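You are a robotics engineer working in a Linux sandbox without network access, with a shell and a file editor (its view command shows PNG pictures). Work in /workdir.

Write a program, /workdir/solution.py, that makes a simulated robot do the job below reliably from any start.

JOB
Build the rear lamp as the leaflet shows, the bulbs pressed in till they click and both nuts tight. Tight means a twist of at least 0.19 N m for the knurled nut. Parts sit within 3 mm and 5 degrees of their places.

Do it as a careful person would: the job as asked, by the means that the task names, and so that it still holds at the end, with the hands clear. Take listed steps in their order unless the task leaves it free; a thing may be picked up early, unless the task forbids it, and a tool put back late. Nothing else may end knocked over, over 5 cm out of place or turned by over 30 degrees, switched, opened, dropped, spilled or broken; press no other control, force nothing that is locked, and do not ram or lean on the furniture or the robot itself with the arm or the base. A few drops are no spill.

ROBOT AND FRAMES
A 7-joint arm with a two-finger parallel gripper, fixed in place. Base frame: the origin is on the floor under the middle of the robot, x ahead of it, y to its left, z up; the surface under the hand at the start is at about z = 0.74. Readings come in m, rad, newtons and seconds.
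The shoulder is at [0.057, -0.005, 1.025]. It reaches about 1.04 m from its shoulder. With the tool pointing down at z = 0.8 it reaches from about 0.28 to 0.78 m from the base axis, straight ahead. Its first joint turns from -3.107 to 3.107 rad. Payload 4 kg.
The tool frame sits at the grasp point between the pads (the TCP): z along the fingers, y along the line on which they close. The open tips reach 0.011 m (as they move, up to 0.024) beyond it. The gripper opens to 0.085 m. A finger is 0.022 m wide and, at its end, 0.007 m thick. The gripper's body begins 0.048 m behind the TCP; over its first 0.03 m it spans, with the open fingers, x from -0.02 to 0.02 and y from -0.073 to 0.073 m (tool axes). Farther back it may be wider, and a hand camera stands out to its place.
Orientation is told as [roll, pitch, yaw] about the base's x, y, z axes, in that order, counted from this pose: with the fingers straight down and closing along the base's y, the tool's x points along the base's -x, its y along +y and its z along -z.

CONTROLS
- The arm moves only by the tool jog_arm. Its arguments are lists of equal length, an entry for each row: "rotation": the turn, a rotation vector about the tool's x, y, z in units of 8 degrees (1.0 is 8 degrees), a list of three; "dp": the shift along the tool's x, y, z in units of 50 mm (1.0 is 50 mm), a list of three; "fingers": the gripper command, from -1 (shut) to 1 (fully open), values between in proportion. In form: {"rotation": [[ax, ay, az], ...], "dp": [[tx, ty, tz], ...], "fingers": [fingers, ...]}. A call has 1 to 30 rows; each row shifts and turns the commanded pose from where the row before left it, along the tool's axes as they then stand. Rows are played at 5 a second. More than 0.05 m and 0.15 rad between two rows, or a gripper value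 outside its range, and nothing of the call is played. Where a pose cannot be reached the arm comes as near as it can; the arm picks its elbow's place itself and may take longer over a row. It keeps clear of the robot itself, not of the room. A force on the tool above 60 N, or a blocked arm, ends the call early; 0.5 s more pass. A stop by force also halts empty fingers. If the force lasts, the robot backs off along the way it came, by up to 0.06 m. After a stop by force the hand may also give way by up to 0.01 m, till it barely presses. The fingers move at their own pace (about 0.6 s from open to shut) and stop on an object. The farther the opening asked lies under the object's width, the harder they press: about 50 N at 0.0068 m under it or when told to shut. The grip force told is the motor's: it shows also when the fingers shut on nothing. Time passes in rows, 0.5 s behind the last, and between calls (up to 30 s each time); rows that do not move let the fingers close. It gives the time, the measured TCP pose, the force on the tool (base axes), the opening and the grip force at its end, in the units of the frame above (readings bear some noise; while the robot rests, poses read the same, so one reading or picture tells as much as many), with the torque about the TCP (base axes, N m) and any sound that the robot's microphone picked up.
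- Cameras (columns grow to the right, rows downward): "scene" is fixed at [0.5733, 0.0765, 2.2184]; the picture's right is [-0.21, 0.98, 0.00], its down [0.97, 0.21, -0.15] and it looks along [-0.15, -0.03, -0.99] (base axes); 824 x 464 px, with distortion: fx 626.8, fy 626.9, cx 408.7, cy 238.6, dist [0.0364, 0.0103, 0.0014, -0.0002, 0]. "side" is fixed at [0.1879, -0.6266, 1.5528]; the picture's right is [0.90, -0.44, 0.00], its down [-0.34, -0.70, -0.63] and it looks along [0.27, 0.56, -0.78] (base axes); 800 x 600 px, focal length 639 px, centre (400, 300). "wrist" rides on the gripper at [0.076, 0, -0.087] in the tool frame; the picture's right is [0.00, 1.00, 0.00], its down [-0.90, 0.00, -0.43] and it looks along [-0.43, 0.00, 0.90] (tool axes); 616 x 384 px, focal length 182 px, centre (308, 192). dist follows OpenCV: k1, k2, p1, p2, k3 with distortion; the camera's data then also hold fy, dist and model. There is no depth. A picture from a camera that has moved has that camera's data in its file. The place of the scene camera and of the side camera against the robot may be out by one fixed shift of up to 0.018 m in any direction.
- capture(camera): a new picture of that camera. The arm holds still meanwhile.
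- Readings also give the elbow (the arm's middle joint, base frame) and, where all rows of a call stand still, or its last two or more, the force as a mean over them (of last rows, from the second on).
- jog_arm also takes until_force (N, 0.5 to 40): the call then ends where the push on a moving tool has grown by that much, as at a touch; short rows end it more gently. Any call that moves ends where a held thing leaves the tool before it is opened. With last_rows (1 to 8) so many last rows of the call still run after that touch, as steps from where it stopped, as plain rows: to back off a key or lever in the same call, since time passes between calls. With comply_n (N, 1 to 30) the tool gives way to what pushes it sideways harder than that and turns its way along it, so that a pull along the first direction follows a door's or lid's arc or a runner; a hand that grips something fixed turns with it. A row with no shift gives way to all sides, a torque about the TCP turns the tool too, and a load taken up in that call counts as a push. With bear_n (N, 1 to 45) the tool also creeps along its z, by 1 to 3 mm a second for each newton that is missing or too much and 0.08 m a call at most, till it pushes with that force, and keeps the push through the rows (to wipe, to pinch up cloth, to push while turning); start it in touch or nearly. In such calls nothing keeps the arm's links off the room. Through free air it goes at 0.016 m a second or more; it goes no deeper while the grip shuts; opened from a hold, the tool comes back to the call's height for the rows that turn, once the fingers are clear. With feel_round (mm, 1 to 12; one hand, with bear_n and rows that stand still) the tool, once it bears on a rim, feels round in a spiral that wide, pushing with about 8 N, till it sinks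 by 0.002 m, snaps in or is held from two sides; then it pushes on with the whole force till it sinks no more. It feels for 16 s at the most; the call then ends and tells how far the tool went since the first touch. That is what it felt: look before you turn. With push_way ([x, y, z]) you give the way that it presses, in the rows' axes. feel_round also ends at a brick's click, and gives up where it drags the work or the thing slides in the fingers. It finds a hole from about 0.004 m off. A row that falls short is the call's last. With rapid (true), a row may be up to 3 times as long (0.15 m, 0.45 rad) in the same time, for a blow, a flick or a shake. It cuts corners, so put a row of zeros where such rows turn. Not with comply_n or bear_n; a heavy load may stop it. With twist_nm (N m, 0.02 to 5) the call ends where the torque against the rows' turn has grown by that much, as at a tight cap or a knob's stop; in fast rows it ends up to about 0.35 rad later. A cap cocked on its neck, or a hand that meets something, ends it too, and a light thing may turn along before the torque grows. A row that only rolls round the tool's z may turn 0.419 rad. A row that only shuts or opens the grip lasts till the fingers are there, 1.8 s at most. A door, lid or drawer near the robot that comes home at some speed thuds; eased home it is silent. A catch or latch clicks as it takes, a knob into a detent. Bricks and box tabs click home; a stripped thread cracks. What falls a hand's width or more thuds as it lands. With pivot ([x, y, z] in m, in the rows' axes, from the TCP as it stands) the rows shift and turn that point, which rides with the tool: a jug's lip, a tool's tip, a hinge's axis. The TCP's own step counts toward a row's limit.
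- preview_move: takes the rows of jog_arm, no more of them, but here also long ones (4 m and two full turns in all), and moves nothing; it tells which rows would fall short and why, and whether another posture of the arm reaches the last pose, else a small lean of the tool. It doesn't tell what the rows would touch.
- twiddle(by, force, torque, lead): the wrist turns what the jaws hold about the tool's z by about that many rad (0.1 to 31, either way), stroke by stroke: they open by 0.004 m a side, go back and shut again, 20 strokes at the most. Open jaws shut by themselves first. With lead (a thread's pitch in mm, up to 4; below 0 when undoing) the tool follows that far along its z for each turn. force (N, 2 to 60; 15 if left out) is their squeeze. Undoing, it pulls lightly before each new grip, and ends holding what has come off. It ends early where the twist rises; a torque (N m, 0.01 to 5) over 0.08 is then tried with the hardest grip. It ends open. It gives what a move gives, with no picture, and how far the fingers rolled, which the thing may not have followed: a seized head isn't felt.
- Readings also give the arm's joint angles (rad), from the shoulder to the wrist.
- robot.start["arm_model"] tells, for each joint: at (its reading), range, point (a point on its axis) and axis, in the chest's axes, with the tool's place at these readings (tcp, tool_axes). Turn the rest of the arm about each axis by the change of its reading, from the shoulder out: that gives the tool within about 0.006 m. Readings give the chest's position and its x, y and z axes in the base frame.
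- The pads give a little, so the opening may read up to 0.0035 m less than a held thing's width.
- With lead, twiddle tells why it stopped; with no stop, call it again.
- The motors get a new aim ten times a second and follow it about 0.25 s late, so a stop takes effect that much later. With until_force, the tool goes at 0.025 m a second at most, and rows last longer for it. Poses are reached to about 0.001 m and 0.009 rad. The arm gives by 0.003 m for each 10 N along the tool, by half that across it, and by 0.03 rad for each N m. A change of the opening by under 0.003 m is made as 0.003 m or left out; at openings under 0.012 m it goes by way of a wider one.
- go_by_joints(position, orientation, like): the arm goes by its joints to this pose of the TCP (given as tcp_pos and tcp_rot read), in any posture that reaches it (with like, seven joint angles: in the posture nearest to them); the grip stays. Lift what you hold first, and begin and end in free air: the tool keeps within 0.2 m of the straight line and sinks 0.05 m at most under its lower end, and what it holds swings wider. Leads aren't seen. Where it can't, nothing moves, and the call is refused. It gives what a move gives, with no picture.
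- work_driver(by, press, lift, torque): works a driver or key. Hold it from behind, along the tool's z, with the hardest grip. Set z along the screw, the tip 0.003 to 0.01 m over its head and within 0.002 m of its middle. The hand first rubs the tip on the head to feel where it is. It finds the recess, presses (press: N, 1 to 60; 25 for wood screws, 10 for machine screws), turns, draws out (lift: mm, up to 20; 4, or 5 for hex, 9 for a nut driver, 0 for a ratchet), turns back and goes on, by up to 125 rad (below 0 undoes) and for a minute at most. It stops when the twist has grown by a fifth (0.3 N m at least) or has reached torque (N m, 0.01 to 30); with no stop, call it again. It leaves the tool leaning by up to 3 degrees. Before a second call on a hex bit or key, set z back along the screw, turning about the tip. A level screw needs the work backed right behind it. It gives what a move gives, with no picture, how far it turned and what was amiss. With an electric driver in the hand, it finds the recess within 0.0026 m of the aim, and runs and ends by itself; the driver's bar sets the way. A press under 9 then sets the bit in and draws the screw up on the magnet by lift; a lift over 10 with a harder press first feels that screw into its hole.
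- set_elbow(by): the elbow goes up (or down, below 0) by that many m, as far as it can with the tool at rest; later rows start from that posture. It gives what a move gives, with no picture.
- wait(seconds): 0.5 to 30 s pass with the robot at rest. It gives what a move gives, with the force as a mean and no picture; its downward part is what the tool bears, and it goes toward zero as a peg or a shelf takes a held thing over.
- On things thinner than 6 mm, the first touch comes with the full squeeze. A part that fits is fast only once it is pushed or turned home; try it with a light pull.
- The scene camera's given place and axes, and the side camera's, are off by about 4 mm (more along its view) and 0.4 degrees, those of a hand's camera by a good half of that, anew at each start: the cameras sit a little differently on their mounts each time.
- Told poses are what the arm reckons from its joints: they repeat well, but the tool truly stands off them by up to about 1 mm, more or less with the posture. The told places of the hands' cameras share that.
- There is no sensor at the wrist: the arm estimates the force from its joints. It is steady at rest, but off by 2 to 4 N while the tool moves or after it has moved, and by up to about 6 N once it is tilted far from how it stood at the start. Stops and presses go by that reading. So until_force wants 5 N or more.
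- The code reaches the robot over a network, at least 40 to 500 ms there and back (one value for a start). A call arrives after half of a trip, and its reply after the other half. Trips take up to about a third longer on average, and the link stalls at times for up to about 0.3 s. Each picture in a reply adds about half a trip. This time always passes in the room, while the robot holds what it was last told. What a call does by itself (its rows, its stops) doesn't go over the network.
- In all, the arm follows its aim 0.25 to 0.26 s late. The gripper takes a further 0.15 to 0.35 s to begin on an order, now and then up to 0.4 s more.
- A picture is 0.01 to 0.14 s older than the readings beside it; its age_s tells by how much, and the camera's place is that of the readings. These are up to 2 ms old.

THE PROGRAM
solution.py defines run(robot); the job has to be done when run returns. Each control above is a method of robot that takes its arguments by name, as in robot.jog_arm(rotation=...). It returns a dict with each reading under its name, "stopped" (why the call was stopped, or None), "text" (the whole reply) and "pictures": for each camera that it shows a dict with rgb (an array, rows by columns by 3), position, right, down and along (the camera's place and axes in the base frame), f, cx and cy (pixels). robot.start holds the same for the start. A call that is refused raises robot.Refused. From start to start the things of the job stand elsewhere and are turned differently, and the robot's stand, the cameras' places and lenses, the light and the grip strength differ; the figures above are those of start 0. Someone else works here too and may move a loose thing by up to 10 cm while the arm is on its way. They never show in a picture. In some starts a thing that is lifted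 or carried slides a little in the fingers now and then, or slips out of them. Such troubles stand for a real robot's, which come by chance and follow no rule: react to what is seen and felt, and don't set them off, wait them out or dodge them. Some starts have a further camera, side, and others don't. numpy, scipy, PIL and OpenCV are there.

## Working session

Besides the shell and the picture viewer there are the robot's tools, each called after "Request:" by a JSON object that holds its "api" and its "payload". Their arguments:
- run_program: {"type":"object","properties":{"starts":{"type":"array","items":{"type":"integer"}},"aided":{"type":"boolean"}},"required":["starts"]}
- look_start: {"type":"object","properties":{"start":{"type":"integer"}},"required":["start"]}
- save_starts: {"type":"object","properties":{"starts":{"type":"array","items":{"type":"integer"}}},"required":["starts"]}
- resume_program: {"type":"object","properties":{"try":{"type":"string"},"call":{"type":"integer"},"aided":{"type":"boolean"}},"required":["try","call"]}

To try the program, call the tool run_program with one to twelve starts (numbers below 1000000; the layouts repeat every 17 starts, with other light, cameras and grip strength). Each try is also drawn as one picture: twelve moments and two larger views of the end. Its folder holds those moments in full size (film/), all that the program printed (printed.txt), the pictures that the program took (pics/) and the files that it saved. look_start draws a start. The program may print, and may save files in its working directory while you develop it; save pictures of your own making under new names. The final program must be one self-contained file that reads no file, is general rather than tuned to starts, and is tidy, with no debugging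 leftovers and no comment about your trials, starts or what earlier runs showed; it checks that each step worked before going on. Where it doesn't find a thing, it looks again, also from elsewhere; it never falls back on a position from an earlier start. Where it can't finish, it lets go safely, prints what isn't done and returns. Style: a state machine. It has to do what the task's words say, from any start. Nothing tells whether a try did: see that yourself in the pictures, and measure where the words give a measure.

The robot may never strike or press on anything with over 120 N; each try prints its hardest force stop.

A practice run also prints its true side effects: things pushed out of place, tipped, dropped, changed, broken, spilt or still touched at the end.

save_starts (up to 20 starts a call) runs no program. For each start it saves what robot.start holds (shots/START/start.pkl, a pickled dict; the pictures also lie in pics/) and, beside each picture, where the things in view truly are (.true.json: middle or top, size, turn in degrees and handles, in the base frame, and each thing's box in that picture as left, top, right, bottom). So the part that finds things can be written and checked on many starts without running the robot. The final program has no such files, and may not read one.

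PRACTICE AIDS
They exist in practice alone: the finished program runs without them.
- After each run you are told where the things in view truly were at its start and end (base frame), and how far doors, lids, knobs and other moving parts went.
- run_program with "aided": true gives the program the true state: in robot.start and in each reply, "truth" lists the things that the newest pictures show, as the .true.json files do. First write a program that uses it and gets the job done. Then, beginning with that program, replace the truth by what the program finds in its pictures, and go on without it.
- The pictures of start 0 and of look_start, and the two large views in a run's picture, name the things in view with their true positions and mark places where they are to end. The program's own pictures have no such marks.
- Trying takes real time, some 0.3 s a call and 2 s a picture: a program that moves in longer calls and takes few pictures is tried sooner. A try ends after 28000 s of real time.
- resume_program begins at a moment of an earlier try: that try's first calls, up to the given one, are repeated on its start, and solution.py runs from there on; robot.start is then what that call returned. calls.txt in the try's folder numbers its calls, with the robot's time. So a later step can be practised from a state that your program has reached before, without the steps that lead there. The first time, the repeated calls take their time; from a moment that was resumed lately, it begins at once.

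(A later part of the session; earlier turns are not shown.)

```bash
cd /workdir && ls && wc -l src/*.py && cat build.sh lg.sh hooks.py && cat src/00_head.py src/10_geometry.py src/20_arm.py
```

```text
__pycache__
build.sh
dev.py
ed.py
exp
hooks.py
lg.sh
lib.py
mont.py
pics
resume.py
runs
shots
shots.py
solution.py
src
start0
stats.py
t1.py
t10.py
t11.py
t12.py
t13.py
t14.py
t15.py
t16.py
t17.py
t18.py
t19.py
t2.py
t20.py
t21.py
t22.py
t23.py
t24.py
t25.py
t26.py
t27.py
t28.py
t29.py
t3.py
t30.py
t31.py
t32.py
t33.py
t4.py
t5.py
t6.py
t7.py
t8.py
t9.py
v
   11 src/00_head.py
  101 src/10_geometry.py
  258 src/20_arm.py
  204 src/30_view.py
   96 src/35_stencil.py
  375 src/40_parts.py
  188 src/50_bench.py
  132 src/55_hand.py
  492 src/60_job.py
 1857 total
#!/bin/bash
# build.sh extra... : concatenates src/*.py and the extra files into solution.py
cd /workdir; cat src/*.py "$@" > solution.py; python3 -m py_compile solution.py
#!/bin/bash
# lg.sh RUN START STEP
awk -v s="step $3 " '/^\[/{f=index($0,s)>0} f' runs/$(printf %03d $1)_start$2/log.txt | grep -v "^      fit" | cut -c1-${4:-210}


# ==== practice hooks (never part of the final file)
import pickle, time, traceback, builtins, io, base64, zlib
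np.set_printoptions(precision=4, suppress=True, linewidth=220)
_S = {'shots': [], 'job': None, 'state': '', 'truth': None, 'n': 0, 'snaps': {}, 'log': None, 'brief': []}
def log(*a):
    _S['log'].write(' '.join(str(x) for x in a) + '\n'); _S['log'].flush()
def print(*a):
    log('>>', *a); j = _S['job']; _S['brief'].append('%s@%d/%d' % (' '.join(str(x) for x in a)[:60].replace('trouble: ', '!'), len(j.bench.fitted), _S['n']))
def _true(part):
    return [t for t in (_S['truth'] or []) if part.name in t['name']]
def _parts(): return list({id(p): p for p, _ in STEPS}.values())
def _plain(o):
    if isinstance(o, Part): return ('@part', o.name)
    if isinstance(o, (Pose, Mount, Bench, Grasp)): return ('@obj', type(o).__name__, {k: _plain(v) for k, v in o.__dict__.items()})
    if isinstance(o, (View, _Spy, Job, Hand, Arm, Kinematics)): return ('@skip',)
    if isinstance(o, np.ndarray): return o
    if callable(o): return ('@state', getattr(o, '__name__', ''))
    if isinstance(o, (list, tuple)): return type(o)(_plain(x) for x in o)
    if isinstance(o, dict): return {k: _plain(v) for k, v in o.items() if k not in ('pictures',)}
    return o
def _fancy(o, job):
    if isinstance(o, tuple) and o and isinstance(o[0], str) and o[0][:1] == '@':
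        if o[0] == '@part': return next(p for p in _parts() if p.name == o[1])
        if o[0] == '@state': return getattr(job, o[1], None)
        if o[0] == '@skip': return None
        C = globals()[o[1]]; x = C() if C is not Grasp else object.__new__(C); x.__dict__.update({k: _fancy(v, job) for k, v in o[2].items()}); return x
    if isinstance(o, (list, tuple)): return type(o)(_fancy(x, job) for x in o)
    if isinstance(o, dict): return {k: _fancy(v, job) for k, v in o.items()}
    return o
class _Spy:
    def __init__(self, robot, start): self._r = robot; self.start = start; self.Refused = robot.Refused
    def __getattr__(self, name):
        f = getattr(self._r, name)
        def call(**kw):
            r = f(**kw); _S['n'] += 1
            if r.get('truth') is not None and (name == 'capture' and kw['camera'] == 'wrist'): _S['truth'] = r['truth']
            if name == 'capture':
                j = _S['job']; p = dict(r['pictures'][kw['camera']]); m = j.hand.mount
                p['rgb'] = cv2.imencode('.png', p['rgb'])[1]
                _S['shots'].append(dict(tag='%s %s' % (_S['state'], kw['camera']), pic=p, width=j.arm.width, mount=(m.true.p, m.true.R), cam=kw['camera'], call=_S['n'], truth=r.get('truth'), step=len(j.bench.fitted), shift=j.hand.fixed.get(kw['camera']),
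                    joints=j.arm.joints, lamp=j.bench.lamp and (j.bench.lamp.p, j.bench.lamp.R), leaflet=j.bench.leaflet and (j.bench.leaflet.p, j.bench.leaflet.R), held=j.hand.held and (j.hand.held.p, j.hand.held.R), pose=j.pose and (j.pose.p, j.pose.R)))
            elif r.get('stopped') or r.get('heard') or name == 'twiddle' or _S['state'] in VERBOSE:
                st = r.get('stopped') or ''
                log('      #%d %s t=%.0f p=%s F=%s T=%s w=%.4f/%.0f stop=%r heard=%r %s' % (_S['n'], name, r['clock'], r['tcp_pos'], r['wrist_force'], r['torque'], r['width'], r['gripper_force'], 'touch' if 'as was asked' in st else st[:200], r.get('heard'), r.get('fingers rolled', '')))
                if 'left the tool' in st: _S['brief'].append('SLIP(%s)' % _S['state'])
            return r
        return call
VERBOSE = ('draw_near',)
def _wrap_state(name):
    f = getattr(Job, name)
    def g(self):
        _S['state'] = name; a = self.arm
        _S['snaps'][_S['n']] = (name, [_plain(o.__dict__) for o in (self, self.hand, self.arm)])
        log('[%s] step %d call %d shot %d t=%.0f p=%s q=%s' % (name, len(self.bench.fitted), _S['n'], len(_S['shots']), a.reply['clock'], a.pose.p.round(3), a.joints.round(1)))
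        t0 = time.process_time(); r = f(self)
        if name == 'survey' or name == 'calibrate':
            m = self.hand.mount
            log('    lamp', self.bench.lamp.p, round(self.bench.lamp.yaw, 4), 'leaflet', self.bench.leaflet.p, round(self.bench.leaflet.yaw, 2), 'mount', ((m.true.p - m.told.p) * 1000).round(1), (turn_of(m.true.R @ m.told.R.T) * 1000).round(1))
        if name == 'find' and self.pose: log('    found', self.part.name, self.pose(self.part.body.mean(0)), 'tilt %.2f' % math.acos(min(1, self.pose.R[2, 2])), [(t['centre'], t['tilt']) for t in _true(self.part)], 'cpu %.1f' % (time.process_time() - t0))
        if name == 'plan':
            g_ = self.part.grasps(self.pose)[self.choice]
            log('    grasp', self.choice, 'cost %.2f risk %.2f ease %.2f pitch %.2f w %.3f/%.3f' % (g_.cost, self.bench.risk(g_.tool, g_.opening, g_.width, [self.view]), self.kin.ease(g_.tool), g_.tool.tilt, g_.width, g_.opening), 'rest', self.resting_place and self.resting_place.p, 'plates', len(self.bench.plates), 'cpu %.1f' % (time.process_time() - t0))
        if name == 'bring' and self.hand.carries: log('    lined up', ((self.bench.lamp.inv() @ a.pose @ self.hand.held)([(0, 0, 0), (self.part.lever, 0, 0)]).ravel() * 1000).round(1))
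        if name == 'check':
            log('    seen', self.pose and (self.bench.lamp.inv()(self.pose.p) * 1000 - vec(self.x, 0, self.part.seat) * 1000).round(1), self.pose and round(self.pose.tilt, 3), r.__name__)
            if _S['truth']: log('    true', [(self.bench.lamp.inv()(t['centre']) * 1000).round(1).tolist() + [t['tilt']] for t in _true(self.part)])
        return r
    g.__name__ = name; setattr(Job, name, g)
for _n in 'survey calibrate find plan take draw_near lay_down bring insert press run_down run_down_further check tighten recover give_up withdraw report'.split():
    _wrap_state(_n)
_fp, _cal, _fh, _height, _letgo, _fallen, _go, _play = fit_pose, calibrate, fit_held, Job.height, Hand.let_go, Bench.locate_fallen, Hand.go, Arm.play
def fit_pose(sights, guess, sigma, reaches=(6, 3, 1.5, 1.5)):
    P, f = _fp(sights, guess, sigma, reaches)
    if _S['state'] not in ('find', 'plan'): log('      fit', np.round(f.x * 1000, 1), 'share %.2f n %d' % (f.share, f.count))
    return P, f
def fit_held(view, part, holds):
    h, slid = _fh(view, part, holds); held = holds[0]
    c = vec(0, 0, (part.body[:, 2].max() + part.body[:, 2].min()) / 2)
    T = _true(part); tt = min(T, key=lambda t: norm(vec(*t['centre']) - view.tool.p)) if T else None
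    log('      held', (held(c) * 1000).round(1), 'now', h and ((h(c) - held(c)) * 1000).round(1), h and round(math.degrees((view.tool @ h).tilt), 1), 'SLID' if slid else '',
        'TRUE', tt and ((view.tool.inv()(tt['centre']) - held(c)) * 1000).round(1), tt and tt['tilt'])
    if slid or not h: _S['brief'].append('%s@%d' % ('slid' if slid else 'unseen', len(_S['job'].bench.fitted)))
    return h, slid
def height(self):
    h = _height(self); log('      height %.1f (enough %.1f)' % (h * 1000, self.part.enough * 1000)); return h
Job.height = height
def let_go(self, gap=0.006):
    _letgo(self, gap)
    if _S['state'] == 'tighten' and _S['truth']:
        self.look(); log('    nuts', [((self.bench.lamp.inv()(t['centre']) * 1000).round(1).tolist(), t.get('yaw'), t['tilt']) for t in _true(NUT)])
Hand.let_go = let_go
def locate_fallen(self, views, part, near, radius=0.13):
    t0 = time.process_time(); p = _fallen(self, views, part, near, radius)
    log('      fallen near', near, '->', p and p(part.body.mean(0)), p and p.R[:, 2], [(t['centre'], t['tilt']) for t in _true(part)], 'cpu %.1f' % (time.process_time() - t0)); return p
Bench.locate_fallen = locate_fallen
DROPS = {}
def go(self, goal):
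    step = len(self.bench.fitted)
    _S['drop'] = DROPS.pop(step) if _S['state'] == 'bring' and self.carries and step in DROPS else None
    return _go(self, goal)
def play(self, path, **options):
    t = _S.pop('drop', None)
    if t is not None:
        k = max(1, int(len(path) * t)); _play(self, path[:k]); log('    INJECTED DROP at', self.pose.p, _S['job'].bench.lamp.inv()(self.pose.p)); _S['brief'].append('DROP')
        self.robot.jog_arm(rotation=[[0, 0, 0]] * 3, dp=[[0, 0, 0]] * 3, fingers=[min(1.0, 2 * (self.width + 0.012) / OPEN - 1)] * 3)
        self.load_width = None; raise Slip('the part left the fingers')
    return _play(self, path, **options)
Hand.go, Arm.play = go, play
def calibrate(views, mount, housing):
    r = _cal(views, mount, housing); log('      cal', np.round(r[2].x * 1000, 1), 'share %.2f n %d' % (r[2].share, r[2].count)); return r
def run(robot):
    _S['log'] = open('log.txt', 'w'); start = dict(robot.start); snap = None
    if 'SNAPSHOT' in globals():
        first, _S['n'], snap = pickle.loads(zlib.decompress(base64.b64decode(SNAPSHOT))); start = {**first, **{k: v for k, v in start.items() if k not in ('pictures', 'arm_model')}}
    else: first = {**start, 'pictures': dict.fromkeys(start['pictures'])}
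    job = _S['job'] = Job(_Spy(robot, start))
    if 'PLAN_DROPS' in globals(): DROPS.update(PLAN_DROPS(np.random.default_rng(zlib.crc32(repr(first['joint angles']).encode() + bytes(np.asarray(robot.start['pictures']['scene']['rgb'][::50, ::50]).ravel()) if not snap else b'')))); log('drops', DROPS)
    try:
        if snap:
            for o, d in zip((job, job.hand, job.arm), snap[1]):
                o.__dict__.update({k: _fancy(v, job) for k, v in d.items() if not (isinstance(v, tuple) and v == ('@skip',)) and k != 'survey_views'})
            job.bench = job.hand.bench
            state = getattr(job, snap[0])
            if 'RESUME' in globals(): state = RESUME(job) or state
            job.run(state)
        else: job.run(job.survey)
    except BaseException: log(traceback.format_exc()); builtins.print(traceback.format_exc()[-600:])
    finally:
        pickle.dump(_S['shots'], open('shots.pkl', 'wb')); pickle.dump((first, _S['snaps']), open('snaps.pkl', 'wb')); builtins.print('; '.join(_S['brief'])[-700:])
"""Builds the rear lamp: gasket, reflector, bulbs, lenses, bezel, nuts."""
import copy
import functools
import itertools
import math
import re

import cv2
import numpy as np
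from scipy.spatial.transform import Rotation

# ---------------------------------------------------------------- geometry

UP = np.array([0.0, 0.0, 1.0])
TOOL_DOWN = np.diag([-1.0, 1.0, -1.0])


def vec(*values):
    return np.array(values, float)


def norm(v):
    return float(np.linalg.norm(v))


def unit(v):
    return np.asarray(v, float) / max(norm(v), 1e-12)


def flat(v):
    return vec(v[0], v[1], 0.0)


def heading(angle):
    return vec(math.cos(angle), math.sin(angle), 0.0)


def bearing(v):
    return math.atan2(v[1], v[0])


def wrap(angle):
    return (angle + math.pi) % (2 * math.pi) - math.pi


def turn(rotvec):
    """Rotation matrix of a rotation vector."""
    return cv2.Rodrigues(np.asarray(rotvec, float).reshape(3, 1))[0]


def turn_of(matrix):
    """Rotation vector of a rotation matrix."""
    return Rotation.from_matrix(matrix).as_rotvec()


def swing(a, b):
    """The smallest rotation vector that takes direction a to direction b."""
    axis = np.cross(a, b)
    return unit(axis) * math.atan2(norm(axis), float(np.dot(a, b)))


def box_corners(xs, ys, zs):
    return np.array([(x, y, z) for x in xs for y in ys for z in zs], float)


class Pose:
    """A rigid frame: origin p, axes in the columns of R."""

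    def __init__(self, p=(0.0, 0.0, 0.0), R=None):
        self.p = np.array(p, float)
        self.R = np.eye(3) if R is None else np.array(R, float)

    def __matmul__(self, other):
        return Pose(self.p + self.R @ other.p, self.R @ other.R)

    def __call__(self, points):
        return np.asarray(points, float) @ self.R.T + self.p

    def inv(self):
        return Pose(-self.R.T @ self.p, self.R.T)

    def shifted(self, by):
        return Pose(self.p + by, self.R)

    def raised(self, by):
        return self.shifted(UP * by)

    def at_height(self, z):
        return self.raised(z - self.p[2])

    def nudged(self, x):
        """Shifted by x[:3] and turned by x[3:], both in its own axes."""
        return self @ Pose(x[:3], turn(x[3:6]))

    @property
    def yaw(self):
        return bearing(self.R[:, 0])

    @property
    def tilt(self):
        return math.acos(min(1.0, abs(self.R[2, 2])))


def upright(p, yaw=0.0):
    return Pose(p, turn(UP * yaw))


def tool_axes(yaw, pitch=0.0, roll=0.0):
    """Tool axes; a positive pitch points the fingers towards the heading yaw, with the camera below."""
    return turn(UP * yaw) @ turn([roll, 0, 0]) @ turn([0, -pitch, 0]) @ TOOL_DOWN


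# ---------------------------------------------------------------- the arm

OPEN = 0.085
ROW_SHIFT, ROW_TURN, MAX_ROWS = 0.05, math.radians(8), 30


def tip_reach(width):
    """How far the finger tips stand beyond the TCP at this opening."""
    return math.sqrt(0.0571 ** 2 - (width / 2 - 0.0049) ** 2) - 0.0327


class Trouble(Exception):
    """A step did not work; the state machine decides what to do about it."""


class Slip(Trouble):
    """The carried part has fallen."""


class Kinematics:
    """The arm's joints, from the model that the robot gives."""

    def __init__(self, start):
        model = start["arm_model"]
        chest = Pose(start["chest position"], np.array(start["chest axes"]).T)
        self.at = np.array(model["at"])
        self.low, self.high = np.array(model["range"]).T
        self.points = chest(model["point"])
        self.axes = np.array([unit(chest.R @ a) for a in model["axis"]])
        self.tool = chest @ Pose(model["tcp"], Rotation.from_matrix(np.array(model["tool_axes"]).T).as_matrix())
        self.shoulder = vec(*self.points[0, :2], self.points[1, 2])
        self.upper = norm(self.points[3] - self.points[1])
        self.fore = norm(self.points[5] - self.points[3])
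        self.hand = norm(self.tool.p - self.points[5])

    def forward(self, q):
        """The tool's pose, and each joint's point and axis."""
        R, p = np.eye(3), np.zeros(3)
        points, axes = np.empty((7, 3)), np.empty((7, 3))
        for i in range(7):
            points[i], axes[i] = R @ self.points[i] + p, R @ self.axes[i]
            R = R @ turn(self.axes[i] * (q[i] - self.at[i]))
            p = points[i] - R @ self.points[i]
        return Pose(p, R) @ self.tool, points, axes

    def slack(self, pose):
        """How much farther the wrist could stretch at this pose, in m."""
        return self.upper + self.fore - norm(pose.p - self.hand * pose.R[:, 2] - self.shoulder)

    def solve(self, pose, q, keep_elbow_up=False):
        """The joint angles next to q that reach the pose, limits aside; None if there are none."""
        q = np.array(q, float)
        for _ in range(40):
            now, points, axes = self.forward(q)
            error = np.r_[pose.p - now.p, 0.3 * turn_of(pose.R @ now.R.T)]
            if norm(error) < 3e-4:
                return q
            J = np.vstack([np.cross(axes, now.p - points).T, 0.3 * axes.T])
            if keep_elbow_up:
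                J[:, 2] = 0
            step = J.T @ np.linalg.solve(J @ J.T + 1e-4 * np.eye(6), error)
            q += step * min(1.0, 0.4 / max(np.abs(step).max(), 1e-9))
        return None

    def posture(self, pose):
        """The elbow-up joint angles for a pose; None if it is out of reach."""
        wrist = pose.p - self.hand * pose.R[:, 2] - self.shoulder
        a, b, c = self.upper, self.fore, norm(wrist)
        if not 0.25 < c < a + b - 0.002:
            return None
        lift = math.acos(wrist[2] / c) - math.acos((a * a + c * c - b * b) / (2 * a * c))
        bend = math.pi - math.acos((a * a + b * b - c * c) / (2 * a * b))
        q = vec(bearing(wrist), lift, 0, bend, 0, 0, 0)
        straight, _, axes = self.forward(q)
        ahead, side = straight.R[:, 2], axes[5]
        q[5] = norm(swing(ahead, pose.R[:, 2]))
        q[4] = swing(side, unit(np.cross(ahead, pose.R[:, 2]))) @ axes[4]
        bent, _, axes = self.forward(q)
        q[6] = turn_of(pose.R @ bent.R.T) @ axes[6]
        return self.solve(pose, q, keep_elbow_up=True)

    def margin(self, q):
        """The least distance of any joint from its ends, in rad."""
        return -1.0 if q is None else float(np.minimum(q - self.low, self.high - q).min())

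    def ease(self, pose):
        """Above 0 where the pose is well within reach and away from a straight wrist; 1 is ample."""
        q = self.posture(pose)
        if q is None:
            return -1.0
        return min(1.0, (self.slack(pose) - 0.008) / 0.04, (self.margin(q) - 0.15) / 0.35, (abs(q[5]) - 0.3) / 0.3)

    def follow(self, path, q):
        """The least joint margin along a path of poses."""
        least = math.inf
        for pose in path:
            q = self.solve(pose, q)
            if q is None:
                return -1.0
            least = min(least, self.margin(q))
        return least


def line(a, b, shift=0.04, extra_turns=0, least_rows=1):
    """Poses from a to b, a row apart; the lean and the turn about the vertical change evenly."""
    leans = [swing(-UP, pose.R[:, 2]) for pose in (a, b)]
    yaws = [bearing((turn(-lean) @ pose.R @ TOOL_DOWN)[:, 0]) for lean, pose in zip(leans, (a, b))]
    spin = wrap(yaws[1] - yaws[0]) + 2 * math.pi * extra_turns
    rows = max(least_rows, math.ceil(norm(b.p - a.p) / shift), math.ceil((abs(spin) + norm(leans[1] - leans[0])) / 0.12))
    return [Pose(a.p + (b.p - a.p) * t,
                 turn(leans[0] + (leans[1] - leans[0]) * t) @ turn(UP * (yaws[0] + spin * t)) @ TOOL_DOWN)
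            for t in np.arange(1, rows + 1) / rows]


def arc(a, b, centre, dip, extra_turns):
    """Poses from a to b that swing round a vertical axis, drawn in towards it by dip on the way."""
    start, end = flat(a.p - centre), flat(b.p - centre)
    sweep = wrap(bearing(end) - bearing(start))
    length = math.hypot(max(norm(start), norm(end)) * sweep, abs(norm(end) - norm(start)) + math.pi * dip)
    poses = line(a, b, 0.03, extra_turns, math.ceil(length / 0.035))
    for k, pose in enumerate(poses, 1):
        t = k / len(poses)
        radius = norm(start) + (norm(end) - norm(start)) * t
        radius = max(radius - dip * math.sin(math.pi * t), min(radius, 0.42))
        pose.p[:2] = (centre + radius * heading(bearing(start) + sweep * t))[:2]
    return poses


class Arm:
    """Moves the tool to poses in the base frame and keeps the last readings."""

    def __init__(self, robot):
        self.robot = robot
        self.kin = Kinematics(robot.start)
        self.opening = robot.start["width"]
        self.load_width = None
        self.heard = ""
        self.read(robot.start)
        self.aim = self.pose

    def read(self, reply):
        self.reply = reply
        self.pose = Pose(reply["tcp_pos"], Rotation.from_euler("xyz", reply["tcp_rot"]).as_matrix() @ TOOL_DOWN)
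        self.joints = np.array(reply["joint angles"])
        self.width = reply["width"]
        self.force = np.array(reply.get("mean force", reply["wrist_force"]))
        self.stopped = reply["stopped"] or ""
        self.heard += str(reply.get("heard") or "")

    def ask(self, name, **arguments):
        try:
            self.read(getattr(self.robot, name)(**arguments))
        except self.robot.Refused as refusal:
            raise Trouble(f"{name} was refused: {refusal}") from None

    def grips(self, width, wider=0.006):
        """Whether the fingers press on something of about that width; they get a second to do so."""
        def pressing():
            return -0.006 < self.width - width < wider and self.reply["gripper_force"] > 4

        if not pressing():
            stopped = self.stopped
            self.ask("wait", seconds=1.0)
            self.stopped = stopped
        return pressing()

    def call(self, name, **arguments):
        """Runs a control that leaves the aim where the tool ends, and watches the load."""
        self.ask(name, **arguments)
        self.aim = self.pose
        if self.load_width and not self.grips(self.load_width):
            self.load_width = None
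            raise Slip("the part left the fingers")

    def jog(self, rows, **options):
        """Plays poses as the rows of one call; returns the number of the row that the tool got to."""
        steps = [a.inv() @ b for a, b in zip([self.aim] + rows, rows)]
        self.call("jog_arm", rotation=[(turn_of(step.R) / ROW_TURN).tolist() for step in steps],
                  dp=[(step.p / ROW_SHIFT).tolist() for step in steps],
                  fingers=[float(np.clip(2 * self.opening / OPEN - 1, -1, 1))] * len(steps), **options)
        reached = int(np.argmin([self.miss(row) for row in rows])) if self.stopped else len(rows) - 1
        aim = Pose(self.pose.p, rows[reached].R) if self.stopped else rows[reached]
        if norm(turn_of(aim.R.T @ self.pose.R)) < 0.03 and norm(aim.p - self.pose.p) < (0.04 if self.force[2] > 15 else 0.025):
            self.aim = aim
        return reached

    def play(self, path, **options):
        """Plays a path, also on past a jolt of the load in the fingers; False if the robot stopped early."""
        jolts = 0
        while path:
            path = path[self.jog(path[:MAX_ROWS], **options) + 1:]
            if "left the tool" in self.stopped and jolts < 3:
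                jolts += 1
                path = line(self.aim, path[0]) + path[1:] if path else path
            elif self.stopped:
                return False
        return True

    def miss(self, goal, lever=0.1):
        """How far the tool is from a goal; turns count by their effect at the lever's length."""
        return norm(goal.p - self.pose.p) + lever * norm(turn_of(goal.R @ self.pose.R.T))

    def move(self, goal, shift=0.04, **options):
        """A straight move; False if it was stopped."""
        return self.play(line(self.aim, goal, shift), **options)

    def feel(self, height, shift, force=6.0):
        """Goes straight down to a height of the TCP; False if it touched something before."""
        return self.move(self.aim.at_height(height), shift, until_force=force)

    def settle(self, goal, lever=0.03, within=0.0006, tries=4):
        """Takes out what is left between the measured pose and a goal close by."""
        for _ in range(tries):
            if self.miss(goal, lever) < within:
                break
            shift, spin = goal.p - self.pose.p, turn_of(goal.R @ self.pose.R.T)
            path = line(self.aim, Pose(self.aim.p + 0.7 * shift, turn(0.7 * spin) @ self.aim.R))
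            self.play(path + path[-1:])
        self.aim = Pose(self.pose.p, self.aim.R)

    def press(self, most):
        """Pushes straight down, a little harder each time, till something clicks; steers out any sideways push."""
        start, unloaded = self.pose, self.force
        for _ in range(24):
            if self.heard or self.force[2] > most or self.pose.p[2] < start.p[2] - 0.008:
                break
            steer = flat(0.0002 * (self.force - unloaded) + 0.5 * (start.p - self.pose.p))
            if not self.move(self.aim.shifted(steer - 0.002 * UP), 0.0012):
                break
        self.move(start, 0.008)

    def grip(self, opening):
        if opening > self.width:
            self.load_width = None
        if opening != self.opening:
            self.opening = opening
            self.play([self.aim])

    def rest(self):
        self.play([self.aim] * 2)

    def repose(self, goal):
        """Goes by the joints to a pose high above the bench, with the elbow up."""
        posture = self.kin.posture(goal)
        if self.kin.margin(posture) <= 0:
            raise Trouble("a pose is out of reach")
        angles = Rotation.from_matrix(goal.R @ TOOL_DOWN).as_euler("xyz")
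        self.call("go_by_joints", position=goal.p.tolist(), orientation=angles.tolist(), like=posture.tolist())

    def hulls(self):
        """Convex pieces that together hold the whole arm."""
        _, joints, _ = self.kin.forward(self.joints)
        ball = np.array([unit(p) for p in box_corners((-1, 0, 1), (-1, 0, 1), (-1, 0, 1))])
        chain = [(self.kin.shoulder - UP * 0.3, 0.13), (self.kin.shoulder, 0.08), (joints[3], 0.08), (joints[5], 0.07),
                 (self.pose((0.02, 0, -0.15)), 0.085), (self.pose((0, 0, -0.03)), 0.08)]
        return [np.vstack([a + ra * ball, b + rb * ball]) for (a, ra), (b, rb) in zip(chain, chain[1:])]
```

```bash
cd /workdir && cat src/60_job.py | head -520
```

```text
# ---------------------------------------------------------------- the state machine

MOST_TROUBLES, MOST_TAKES = 10, 14
LOOKOUTS = (-0.35, 1.4)
RAILS_BEGIN = 0.22
NUDGES = ((0, 0), (1, 0), (-1, 0), (2, 0), (0, 0.7), (0, -0.7), (3, 0))
THREAD, RUN_DOWN = 0.001, 35.0
TORQUES, TIGHT = (0.4, 0.3, 0.25), 0.25


class Stuck(Trouble):
    """The job cannot be finished."""


class Job:
    """Each state is a method that does one thing, checks it and returns the next state.

    survey -> calibrate -> for each part: find -> plan -> take -> bring -> insert -> check -> tighten -> withdraw -> report.
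    A bulb is pressed and a nut run down after insert; a part that cannot be fitted as it lies is first drawn near or
    laid down elsewhere. After a trouble, recover frees the hand and goes on at the state noted in resume.
    """

    def __init__(self, robot):
        self.hand = Hand(robot)
        self.arm, self.bench, self.kin = self.hand.arm, self.hand.bench, self.hand.arm.kin
        self.resume = self.survey
        self.tight = False
        self.troubles, self.takes, self.fittings = 0, 0, 0
        self.survey_views, self.hints, self.failed_grasps = [], [], []
        self.pose, self.view, self.choice, self.resting_place = None, None, None, None

    @property
    def part(self):
        return STEPS[len(self.bench.fitted)][0]

    @property
    def x(self):
        return STEPS[len(self.bench.fitted)][1]

    def run(self, state):
        while state:
            try:
                state = state()
            except (Trouble, ArithmeticError, LookupError, ValueError, cv2.error) as trouble:
                state = self.after(state, trouble)

    def after(self, state, trouble):
        """The state that follows a trouble."""
        print(f"trouble: {trouble}")
        self.troubles += 1
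        if state in (self.give_up, self.withdraw):
            return self.withdraw if state == self.give_up else self.report
        if isinstance(trouble, Slip):
            self.hints = [self.arm.pose.p] + [self.arm.pose.p + 0.13 * heading(angle) for angle in FULL_TURN[::2]]
        return self.give_up if isinstance(trouble, Stuck) or self.troubles > MOST_TROUBLES else self.recover

    def begin_step(self):
        self.troubles, self.takes, self.hints, self.failed_grasps = 0, 0, [], []
        self.resume = self.find if len(self.bench.fitted) < len(STEPS) else self.tighten
        return self.resume

    def end_step(self):
        self.bench.fitted.append((self.part, self.x))
        return self.begin_step

    # ------------------------------------------------------------ getting to know the bench

    def survey(self):
        """Finds the housing roughly, from two places of the arm."""
        self.arm.grip(LOOKING)
        self.hand.rise()
        here = self.hand.azimuth(self.arm.pose.p)
        self.survey_views = []
        for azimuth in sorted(LOOKOUTS, key=lambda angle: abs(angle - here)):
            self.arm.repose(self.hand.lookout(azimuth + 0.15 * (self.troubles % 4)))
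            self.survey_views += [("wrist", self.hand.look()), *self.hand.look_round().items()]
        middle = flat(self.kin.shoulder) + UP * (TABLE + HOUSING_TOP)
        found = [spot for _, view in self.survey_views for spot in HOUSING_STENCIL.find(view, middle, 0.7)]
        if not found:
            raise Trouble("the housing is not in sight")
        lamp = max(found, key=lambda spot: spot[0])[1]
        amber_left = np.cross(lamp.p - middle, lamp.R[:, 0])[2] > 0
        self.bench.lamp = upright(lamp.p, lamp.yaw + (0 if amber_left else math.pi))
        self.find_leaflet()
        return self.calibrate

    def find_leaflet(self):
        behind = self.bench.lamp.at_height(TABLE) @ upright((0, -0.25, 0), -math.pi / 2)
        yaws = behind.yaw + np.radians(np.arange(-40, 41, 4))
        found = [spot for _, view in self.survey_views for spot in LEAFLET_STENCIL.find(view, behind.p, 0.25, yaws)]
        if not found:
            raise Trouble("the leaflet is not in sight")
        self.bench.leaflet = max(found, key=lambda spot: spot[0])[1]

    def calibrate(self):
        """Measures the housing from close by, and with it how the cameras truly sit."""
        hand, lamp = self.hand, self.bench.lamp
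        hand.mount = Mount()
        view = hand.look_at(lamp.p, 0.22)
        spots = view and HOUSING_STENCIL.find(view, lamp.p, 0.06, lamp.yaw + np.radians(np.arange(-10, 11, 2)))
        if not spots:
            raise Trouble("the housing is not where it seemed to be")
        lamp, views = spots[0][1], []
        for swivel, pitch, slant in ((0.0, 0.3, 0.6), (0.0, 0.0, 0.1), (math.pi / 2, 0.0, 0.1)):
            hand.go(hand.viewpoint(lamp.p, 0.17, lamp.yaw + math.pi / 2 + swivel, pitch, slant))
            views.append(hand.look())
        hand.mount.true, lamp, fit = calibrate(views, hand.mount, lamp)
        if fit.share < 0.6:
            raise Trouble("the housing could not be measured")
        self.bench.lamp = lamp
        for name in hand.fixed:
            views = [view for camera, view in self.survey_views if camera == name]
            spots = [spot for view in views for spot in HOUSING_STENCIL.find(view, lamp.p, 0.04)]
            if spots:
                hand.fixed[name] += flat(lamp.p - max(spots, key=lambda spot: spot[0])[1].p)
            for view in views:
                view.camera = view.told.shifted(hand.fixed[name])
        self.find_leaflet()
        self.survey_views = []
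        return self.begin_step

    # ------------------------------------------------------------ finding a part

    def spots(self, views, leniency):
        middle = self.bench.lamp.at_height(TABLE + self.part.plan_height).p
        found = [spot for view in views
                 for spot in self.part.stencil.find(view.masked(self.bench.hulls()), middle, 0.7, leniency=leniency)]
        return [spot.p for _, spot in sorted(found, key=lambda spot: -spot[0]) if norm(flat(spot.p - self.kin.shoulder)) < 1.05]

    def leads(self):
        """Places where the part may be, likeliest first; each source is asked only when those before are used up."""
        hand, lamp = self.hand, self.bench.lamp
        yield from self.hints
        yield from self.spots(hand.look_round().values(), 1.5)[:2]
        for swivel in (1.0, -1.0):
            hand.go(hand.lookout(hand.azimuth(lamp.p) + swivel))
            yield from self.spots([hand.look(), *hand.look_round().values()], 1.0)[:3]
        for y, along in ((0.13, np.arange(0.4, -0.7, -0.2)), (-0.12, np.arange(-0.6, 0.5, 0.2)), (0.0, np.arange(0.5, -0.6, -0.2))):
            yield from (lamp((x, y, 0)) for x in along)

    def sight(self, lead):
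        """The part's pose from a close look near a lead. After a trouble it may lie anyhow, so two looks are taken."""
        self.view = self.hand.look_at(flat(lead) + UP * (TABLE + 0.01))
        pose = self.view and locate(self.view.masked(self.bench.hulls()), self.part, lead)
        second = self.troubles and self.view and self.hand.look_from_beside()
        if not second:
            return pose
        again = pose and seen_again(second, self.part, pose, 0.5)
        if again and norm(again.p - pose.p) < 0.0025:
            return pose
        return self.bench.locate_fallen([self.view, second], self.part, lead)

    def find(self):
        """Goes from lead to lead till the hand camera shows the part."""
        self.resume = self.find
        self.arm.grip(LOOKING)
        visited = []
        for lead in self.leads():
            while all(norm(flat(lead - place)) > 0.03 for place in visited):
                visited.append(lead)
                self.pose = self.sight(lead)
                if self.pose and norm(flat(self.pose.p - lead)) < 0.05:
                    self.hints = [self.pose.p]
                    return self.rest_of_step(self.bench.lamp) or self.plan
                lead = self.pose.p if self.pose else lead
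        raise (Stuck if self.troubles > 3 else Trouble)(f"the {self.part.name} is not in sight")

    # ------------------------------------------------------------ taking a part

    def fittings_for(self, held):
        """The ways to set the part on the lamp from this hold, as (ease, turn), best first."""
        found = []
        for yaw in self.part.seat_yaws(held):
            tool = self.bench.lamp @ upright((self.x, 0, self.part.entry), yaw) @ held.inv()
            if self.bench.headroom(tool(hand_points(0.04)), TABLE + CLUTTER, -0.01) > 0:
                found.append((self.kin.ease(tool) + 0.02 * self.kin.margin(self.kin.posture(tool)), yaw))
        return sorted((entry for entry in found if entry[0] > 0.1), reverse=True)

    def rated_grasps(self):
        """The grasps that the arm can make on the part as it lies, as (cost, number, direct), cheapest first."""
        rated = []
        for number, grasp in enumerate(self.part.grasps(self.pose)):
            cost = grasp.cost + self.bench.risk(grasp.tool, grasp.opening, grasp.width, [self.view])
            cost += 2 * sum(norm(tool.p - grasp.tool.p) + 0.05 * norm(tool.R - grasp.tool.R) < 0.015 for tool in self.failed_grasps)
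            ease = min(self.kin.ease(grasp.tool.raised(by)) for by in (0.0, 0.06)) if cost < math.inf else -1
            if ease > 0:
                direct = grasp.direct and bool(self.fittings_for(grasp.tool.inv() @ self.pose))
                rated.append((cost + 1 - ease + (0 if direct else 3), number, direct))
        return sorted(rated)

    def handy(self, pose, views=()):
        """Whether a part that lay like this could be taken with ease, and fitted or stood up from that hold."""
        return any(self.bench.risk(grasp.tool, grasp.opening, grasp.width, views) + grasp.cost * grasp.direct < 0.7
                   and self.kin.ease(grasp.tool) > 0.5 and (grasp.rights or self.fittings_for(grasp.tool.inv() @ pose))
                   for grasp in self.part.grasps(pose) if grasp.rights or grasp.direct and grasp.cost < 0.5)

    def place_on_rails(self):
        """Where a plate that lies too far out on the rails could be drawn to; None if it is not on them."""
        lamp, pose = self.bench.lamp, self.pose
        along = lamp.inv()(pose.p)[0]
        level = upright(pose.p, pose.yaw).at_height(TABLE + RAIL_TOP)
        places = [level.shifted(-distance * lamp.R[:, 0]) for distance in np.arange(0.06, along - RAILS_BEGIN, 0.02)]
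        if not places or not TABLE + 0.003 < pose.p[2] < TABLE + RAIL_TOP + 0.003:
            return None
        return next(filter(self.handy, places), places[-1])

    def bare_places(self, R, views):
        """Poses in which the part, turned like R and then about the vertical, lies on bare bench; nearest first."""
        middle = self.part.body.mean(0)
        shape = (self.part.body - middle) @ R.T
        around = np.vstack([(shape * (1, 1, 0) + 0.035 * heading(angle)) * scale for angle in FULL_TURN for scale in (0.5, 1.0)])
        spots = self.bench.lamp.at_height(TABLE)(box_corners(np.arange(-0.66, 0.5, 0.03), np.arange(-0.24, 0.125, 0.03), (0,)))
        spots = [spot for spot in spots if 0.3 < norm(flat(spot - self.kin.shoulder)) < 0.75]
        offered = []
        for spot in sorted(spots, key=lambda spot: norm(spot - self.pose.p)):
            if all(norm(spot - other) > 0.05 for other in offered):
                for yaw in sorted(wrap(FULL_TURN), key=abs):
                    if np.max([view.tint_at("bench", upright(spot, yaw)(around)) for view in views], axis=0).min() > 0.5:
                        offered.append(spot)
                        yield upright(spot - UP * shape[:, 2].min(), yaw) @ Pose(-R @ middle, R)

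    def place_on_bench(self, grasp, laying, views):
        """Where the part could be laid down from this grasp, to be taken better; None if nowhere."""
        R = laying(grasp.tool.R[:, 1]) @ self.pose.R
        hold = self.pose.inv() @ grasp.tool
        lowest_of_hand = (hold(hand_points(grasp.opening)) @ R[2]).min() - (self.part.body @ R[2]).min()
        second_best = None
        for place in self.bare_places(R, views) if lowest_of_hand > 0.008 else ():
            tool = place @ hold
            if self.kin.ease(tool) > 0.3 and self.bench.risk(tool, grasp.opening, grasp.width, views) < 1.0:
                if self.handy(self.part.lying(place), views):
                    return place
                second_best = second_best or place
        return second_best if R[2, 2] > self.pose.R[2, 2] + 0.5 else None

    def plan(self):
        """Chooses the grasp; where none leads to the lamp, also a place to bring the part to for a better one."""
        self.takes += 1
        if self.takes > MOST_TAKES:
            raise Stuck(f"the {self.part.name} cannot be fitted")
        others = [plate for plate in PLATES if self.part in PLATES and PLATES.index(plate) > PLATES.index(self.part)]
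        self.bench.plates = list(filter(None, (locate(self.view, plate, self.pose.p, 0.16) for plate in others)))
        views, grasps = None, self.part.grasps(self.pose)
        for laying, (_, self.choice, direct) in itertools.product(self.part.layings(self.pose), self.rated_grasps()[:40]):
            grasp = grasps[self.choice]
            if direct:
                self.resting_place = None
                return self.take
            if grasp.width:
                views = views or [view.masked(self.bench.hulls()) for view in (self.view, *self.hand.look_round().values())]
            self.resting_place = self.place_on_bench(grasp, laying, views) if grasp.width else self.place_on_rails()
            if self.resting_place:
                return self.take if grasp.width else self.draw_near
        raise Trouble(f"no way to take the {self.part.name}")

    def confirm(self):
        """Checks that the part is still where it was seen; returns the chosen grasp for its refined pose."""
        pose = seen_again(self.hand.look(), self.part, self.pose)
        if pose is None:
            raise Trouble(f"the {self.part.name} is no longer where it was")
        self.pose = pose
        return self.part.grasps(pose)[self.choice]

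    def reach_for(self, short):
        """Lowers the fingers to the chosen grasp, or to within short of it."""
        hand, arm = self.hand, self.arm
        grasp = self.part.grasps(self.pose)[self.choice]
        top = max(TABLE + CLUTTER, self.pose(self.part.body)[:, 2].max())
        above = grasp.tool.raised(top + 0.012 - grasp.tool(finger_points(grasp.opening, grasp.opening))[:, 2].min())
        arm.opening = grasp.opening
        self.failed_grasps.append(grasp.tool)
        hand.go(above)
        grasp = self.confirm()
        arm.move(grasp.tool.at_height(above.p[2]))
        arm.feel(grasp.tool.p[2], 0.005, 7.0)
        if arm.pose.p[2] > grasp.tool.p[2] + short:
            raise Trouble(f"something is in the way at the {self.part.name}")

    def take(self):
        """Lowers the open fingers round the part, closes them and lifts it."""
        hand, arm = self.hand, self.arm
        self.reach_for(0.002)
        grasp = self.confirm()
        arm.settle(grasp.tool)
        hand.close(self.part, self.pose, grasp)
        if not arm.move(arm.aim.raised(0.03), 0.005, until_force=15.0):
            hand.set_down()
            raise Trouble(f"the {self.part.name} does not come free")
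        self.failed_grasps.pop()
        self.fittings = 0
        return self.lay_down if self.resting_place else self.bring

    def draw_near(self):
        """Hooks the closed fingers into the plate's middle window and draws it along the rails."""
        arm = self.arm
        self.reach_for(0.007)
        way = flat(self.resting_place.p - self.pose.p)
        arm.move(arm.aim.shifted(way + 0.012 * unit(way) + 0.001 * UP), 0.005, until_force=20.0)
        arm.move(arm.aim.shifted(-0.008 * unit(way)), 0.004)
        arm.move(arm.aim.raised(0.06), 0.01)
        self.hints = [self.resting_place.p]
        return self.find

    def lay_down(self):
        """Sets the carried part on its resting place."""
        self.hand.go((self.resting_place @ self.hand.held.inv()).raised(0.03))
        self.hand.set_down()
        self.hints = [self.resting_place.p]
        return self.find

    # ------------------------------------------------------------ fitting a part

    def bring(self):
        """Carries the part to the lamp and lines it up just above its place; each new go aims a little beside the last."""
        hand, arm, part = self.hand, self.arm, self.part
        self.resume, self.hints = self.press if part is BULB else self.check, [self.bench.lamp((self.x, 0, 0))]
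        ways = self.fittings_for(hand.held)
        if not ways or self.fittings >= len(NUDGES):
            raise Trouble(f"the {part.name} does not go on from this hold")
        place = upright((self.x, 0, 0), ways[0][1])
        hover = place.raised(LAMP_TOP + 0.014)
        hand.go(self.bench.lamp @ hover.shifted(vec(0, part.aside, 0)) @ hand.held.inv())
        lamp = self.bench.lamp_in(hand.look_at_load())
        arm.move(lamp @ hover @ hand.held.inv())
        nudge = turn(UP * arm.aim.yaw) @ vec(*NUDGES[self.fittings], 0) * part.nudge
        entry = (lamp @ place.raised(part.entry)).shifted(nudge)
        arm.move(entry @ hand.held.inv(), 0.005, until_force=7.0)
        if not isinstance(part, Turned):
            hand.look_at_load()
        arm.settle(entry @ hand.held.inv(), part.lever)
        self.fittings += 1
        return self.insert

    def height(self):
        """How far the carried part's underside is above the housing's top, where it is highest."""
        return (self.bench.lamp.inv() @ self.arm.pose @ self.hand.held)(self.part.foot)[:, 2].max()

    def insert(self):
        """Lowers the part by feel; if it does not go deep enough, draws it out for another go."""
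        hand, arm, part = self.hand, self.arm, self.part
        start = arm.aim
        offset = start.p[2] - self.height()
        if arm.feel(offset + max(part.aim, part.entry - 0.01), 0.001) and part.aim < part.entry - 0.01:
            arm.feel(offset + part.aim, 0.003 if part.entry - part.aim > 0.02 else 0.001)
        if part is BULB and part.enough < self.height() < SOCKET_TOP - 0.002:
            arm.feel(offset + part.aim, 0.001)
        if part in PLATES:
            hand.look_at_load()
        if self.height() > part.enough:
            arm.move(start, 0.005)
            return self.bring
        if part is NUT:
            arm.load_width = None
            return self.run_down
        hand.let_go()
        return self.resume

    def press(self):
        """Pushes the bulb home with the closed finger tips, till it clicks."""
        hand, arm = self.hand, self.arm
        self.resume = self.press
        home = self.bench.lamp((self.x, 0, BULB_TOP + tip_reach(0.0)))
        arm.opening = 0.0
        hand.go(hand.straight_down(home + UP * 0.022))
        arm.heard = ""
        if arm.feel(home[2] - 0.004, 0.002):
            self.resume = self.find
            raise Trouble("there is no bulb in the socket")
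        was_home = arm.pose.p[2] < home[2]
        arm.press(52.0)
        clicked = bool(arm.heard)
        arm.move(arm.aim.raised(0.04), 0.02)
        if not clicked and not (was_home and self.troubles):
            raise Trouble("the bulb did not click")
        return self.end_step

    def straddle(self, x, height):
        """Sets the open fingers round the nut on a stud, which stands that far above its seat."""
        hand, arm = self.hand, self.arm
        tool = hand.straight_down(self.bench.lamp((x, 0, NUT.seat + height + 0.006 + tip_reach(2 * NUT_R))))
        arm.opening = 2 * (NUT_R + NUT.gap)
        hand.go(tool.raised(0.035))
        arm.feel(tool.p[2], 0.005, 7.0)
        if arm.pose.p[2] > tool.p[2] + 0.003:
            raise Trouble("something is in the way at a nut")
        arm.settle(tool)

    def screw(self, angle, torque):
        """Turns the nut between the fingers by up to that angle; returns the twist at which it stopped, else 0."""
        arm = self.arm
        while angle > 0.5:
            arm.call("twiddle", by=min(angle, 31.0), force=15, torque=torque, lead=1000 * THREAD)
            arm.opening = arm.width
            if arm.stopped:
                told = re.search(r"(\d+\.\d+) N m", arm.stopped)
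                return float(told[1]) if told else torque if "rose to the torque" in arm.stopped else 0.0
            angle -= max(arm.reply["fingers rolled"], 1.0)
        return 0.0

    def run_down(self):
        """Runs the nut down to just above the bezel; drawn up alone, it would tip the bezel."""
        self.screw(RUN_DOWN, TIGHT)
        self.hand.let_go(0.004)
        return self.check

    def run_down_further(self):
        """Takes hold of a nut that stands high on its stud and runs it down."""
        self.resume = self.check
        self.takes += 1
        if self.takes > MOST_TAKES:
            raise Stuck("a nut does not run down its stud")
        height = self.bench.lamp.inv()(self.pose.p)[2] - NUT.seat
        self.straddle(self.x, height)
        self.screw(2 * math.pi * (height - 0.001) / THREAD, TIGHT)
        self.hand.let_go(0.004)
        return self.check

    def rest_of_step(self, lamp):
        """The state that is left to do for the part as it was last seen; None unless it is on its way into its place."""
        off = (lamp @ Pose((self.x, 0, self.part.seat))).inv() @ self.pose
        if norm(flat(off.p)) > 0.003 or off.R[2, 2] < math.cos(0.06) or off.p[2] < -0.004:
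            return None
        if self.part is BULB:
            return self.press
        return self.end_step if off.p[2] < 0.004 else self.run_down_further if self.part is NUT else None

    def check(self):
        """Looks whether the part sits in its place, from up to three sides."""
        hand, part = self.hand, self.part
        for look in (hand.look, lambda: hand.look_at(self.bench.lamp((self.x, 0, part.seat)), 0.18), hand.look_from_beside):
            view = look()
            lamp = view and self.bench.lamp_in(view.masked([self.bench.lamp(part.body + (self.x, 0, part.seat))]))
            self.pose = view and seen_in_place(view, part, lamp @ Pose((self.x, 0, part.seat)))
            state = self.pose and self.rest_of_step(lamp)
            if state:
                return state
            self.arm.grip(LOOKING)
        self.resume = self.find
        raise Trouble(f"the {part.name} is not in its place")

    def draw_up(self, x):
        """Turns a nut till the twist says that it is tight; returns how far the fingers rolled at the last."""
        self.straddle(x, 0.0)
        if not any(self.screw(14.0, torque) >= TIGHT for torque in TORQUES):
            raise Trouble("a nut does not get tight")
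        rolled = self.arm.reply["fingers rolled"]
        self.hand.let_go(0.004)
        return rolled

    def tighten(self):
        """Draws the nuts up in turn, then again, since each may ease the other."""
        for repeat in range(3):
            if max([self.draw_up(x) for x in STUDS[::-1]]) < 1.0 and repeat:
                break
        self.tight = True
        return self.withdraw

    # ------------------------------------------------------------ troubles and the end

    def free_hand(self):
        """Puts back what the hand carries, and lifts the fingers clear."""
        hand, arm = self.hand, self.arm
        if hand.carries:
            self.resume, self.resting_place = self.find, self.pose
            self.lay_down()
        elif arm.width > 0.002 and arm.reply["gripper_force"] > 4:
            hand.set_down()
        else:
            arm.move(arm.aim.raised(0.05), 0.02)

    def recover(self):
        self.free_hand()
        return self.resume

    def give_up(self):
        self.free_hand()
        return self.withdraw

    def withdraw(self):
        if self.hand.carries:
            self.hand.set_down()
        self.hand.rise()
        return self.report

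    def report(self):
        left = [f"fit the {part.name}" for part, _ in STEPS[len(self.bench.fitted):]] + ([] if self.tight else ["tighten the nuts"])
        print("not done: " + ", ".join(left) if left else "the lamp is built")


def run(robot):
    job = Job(robot)
    job.run(job.survey)
```

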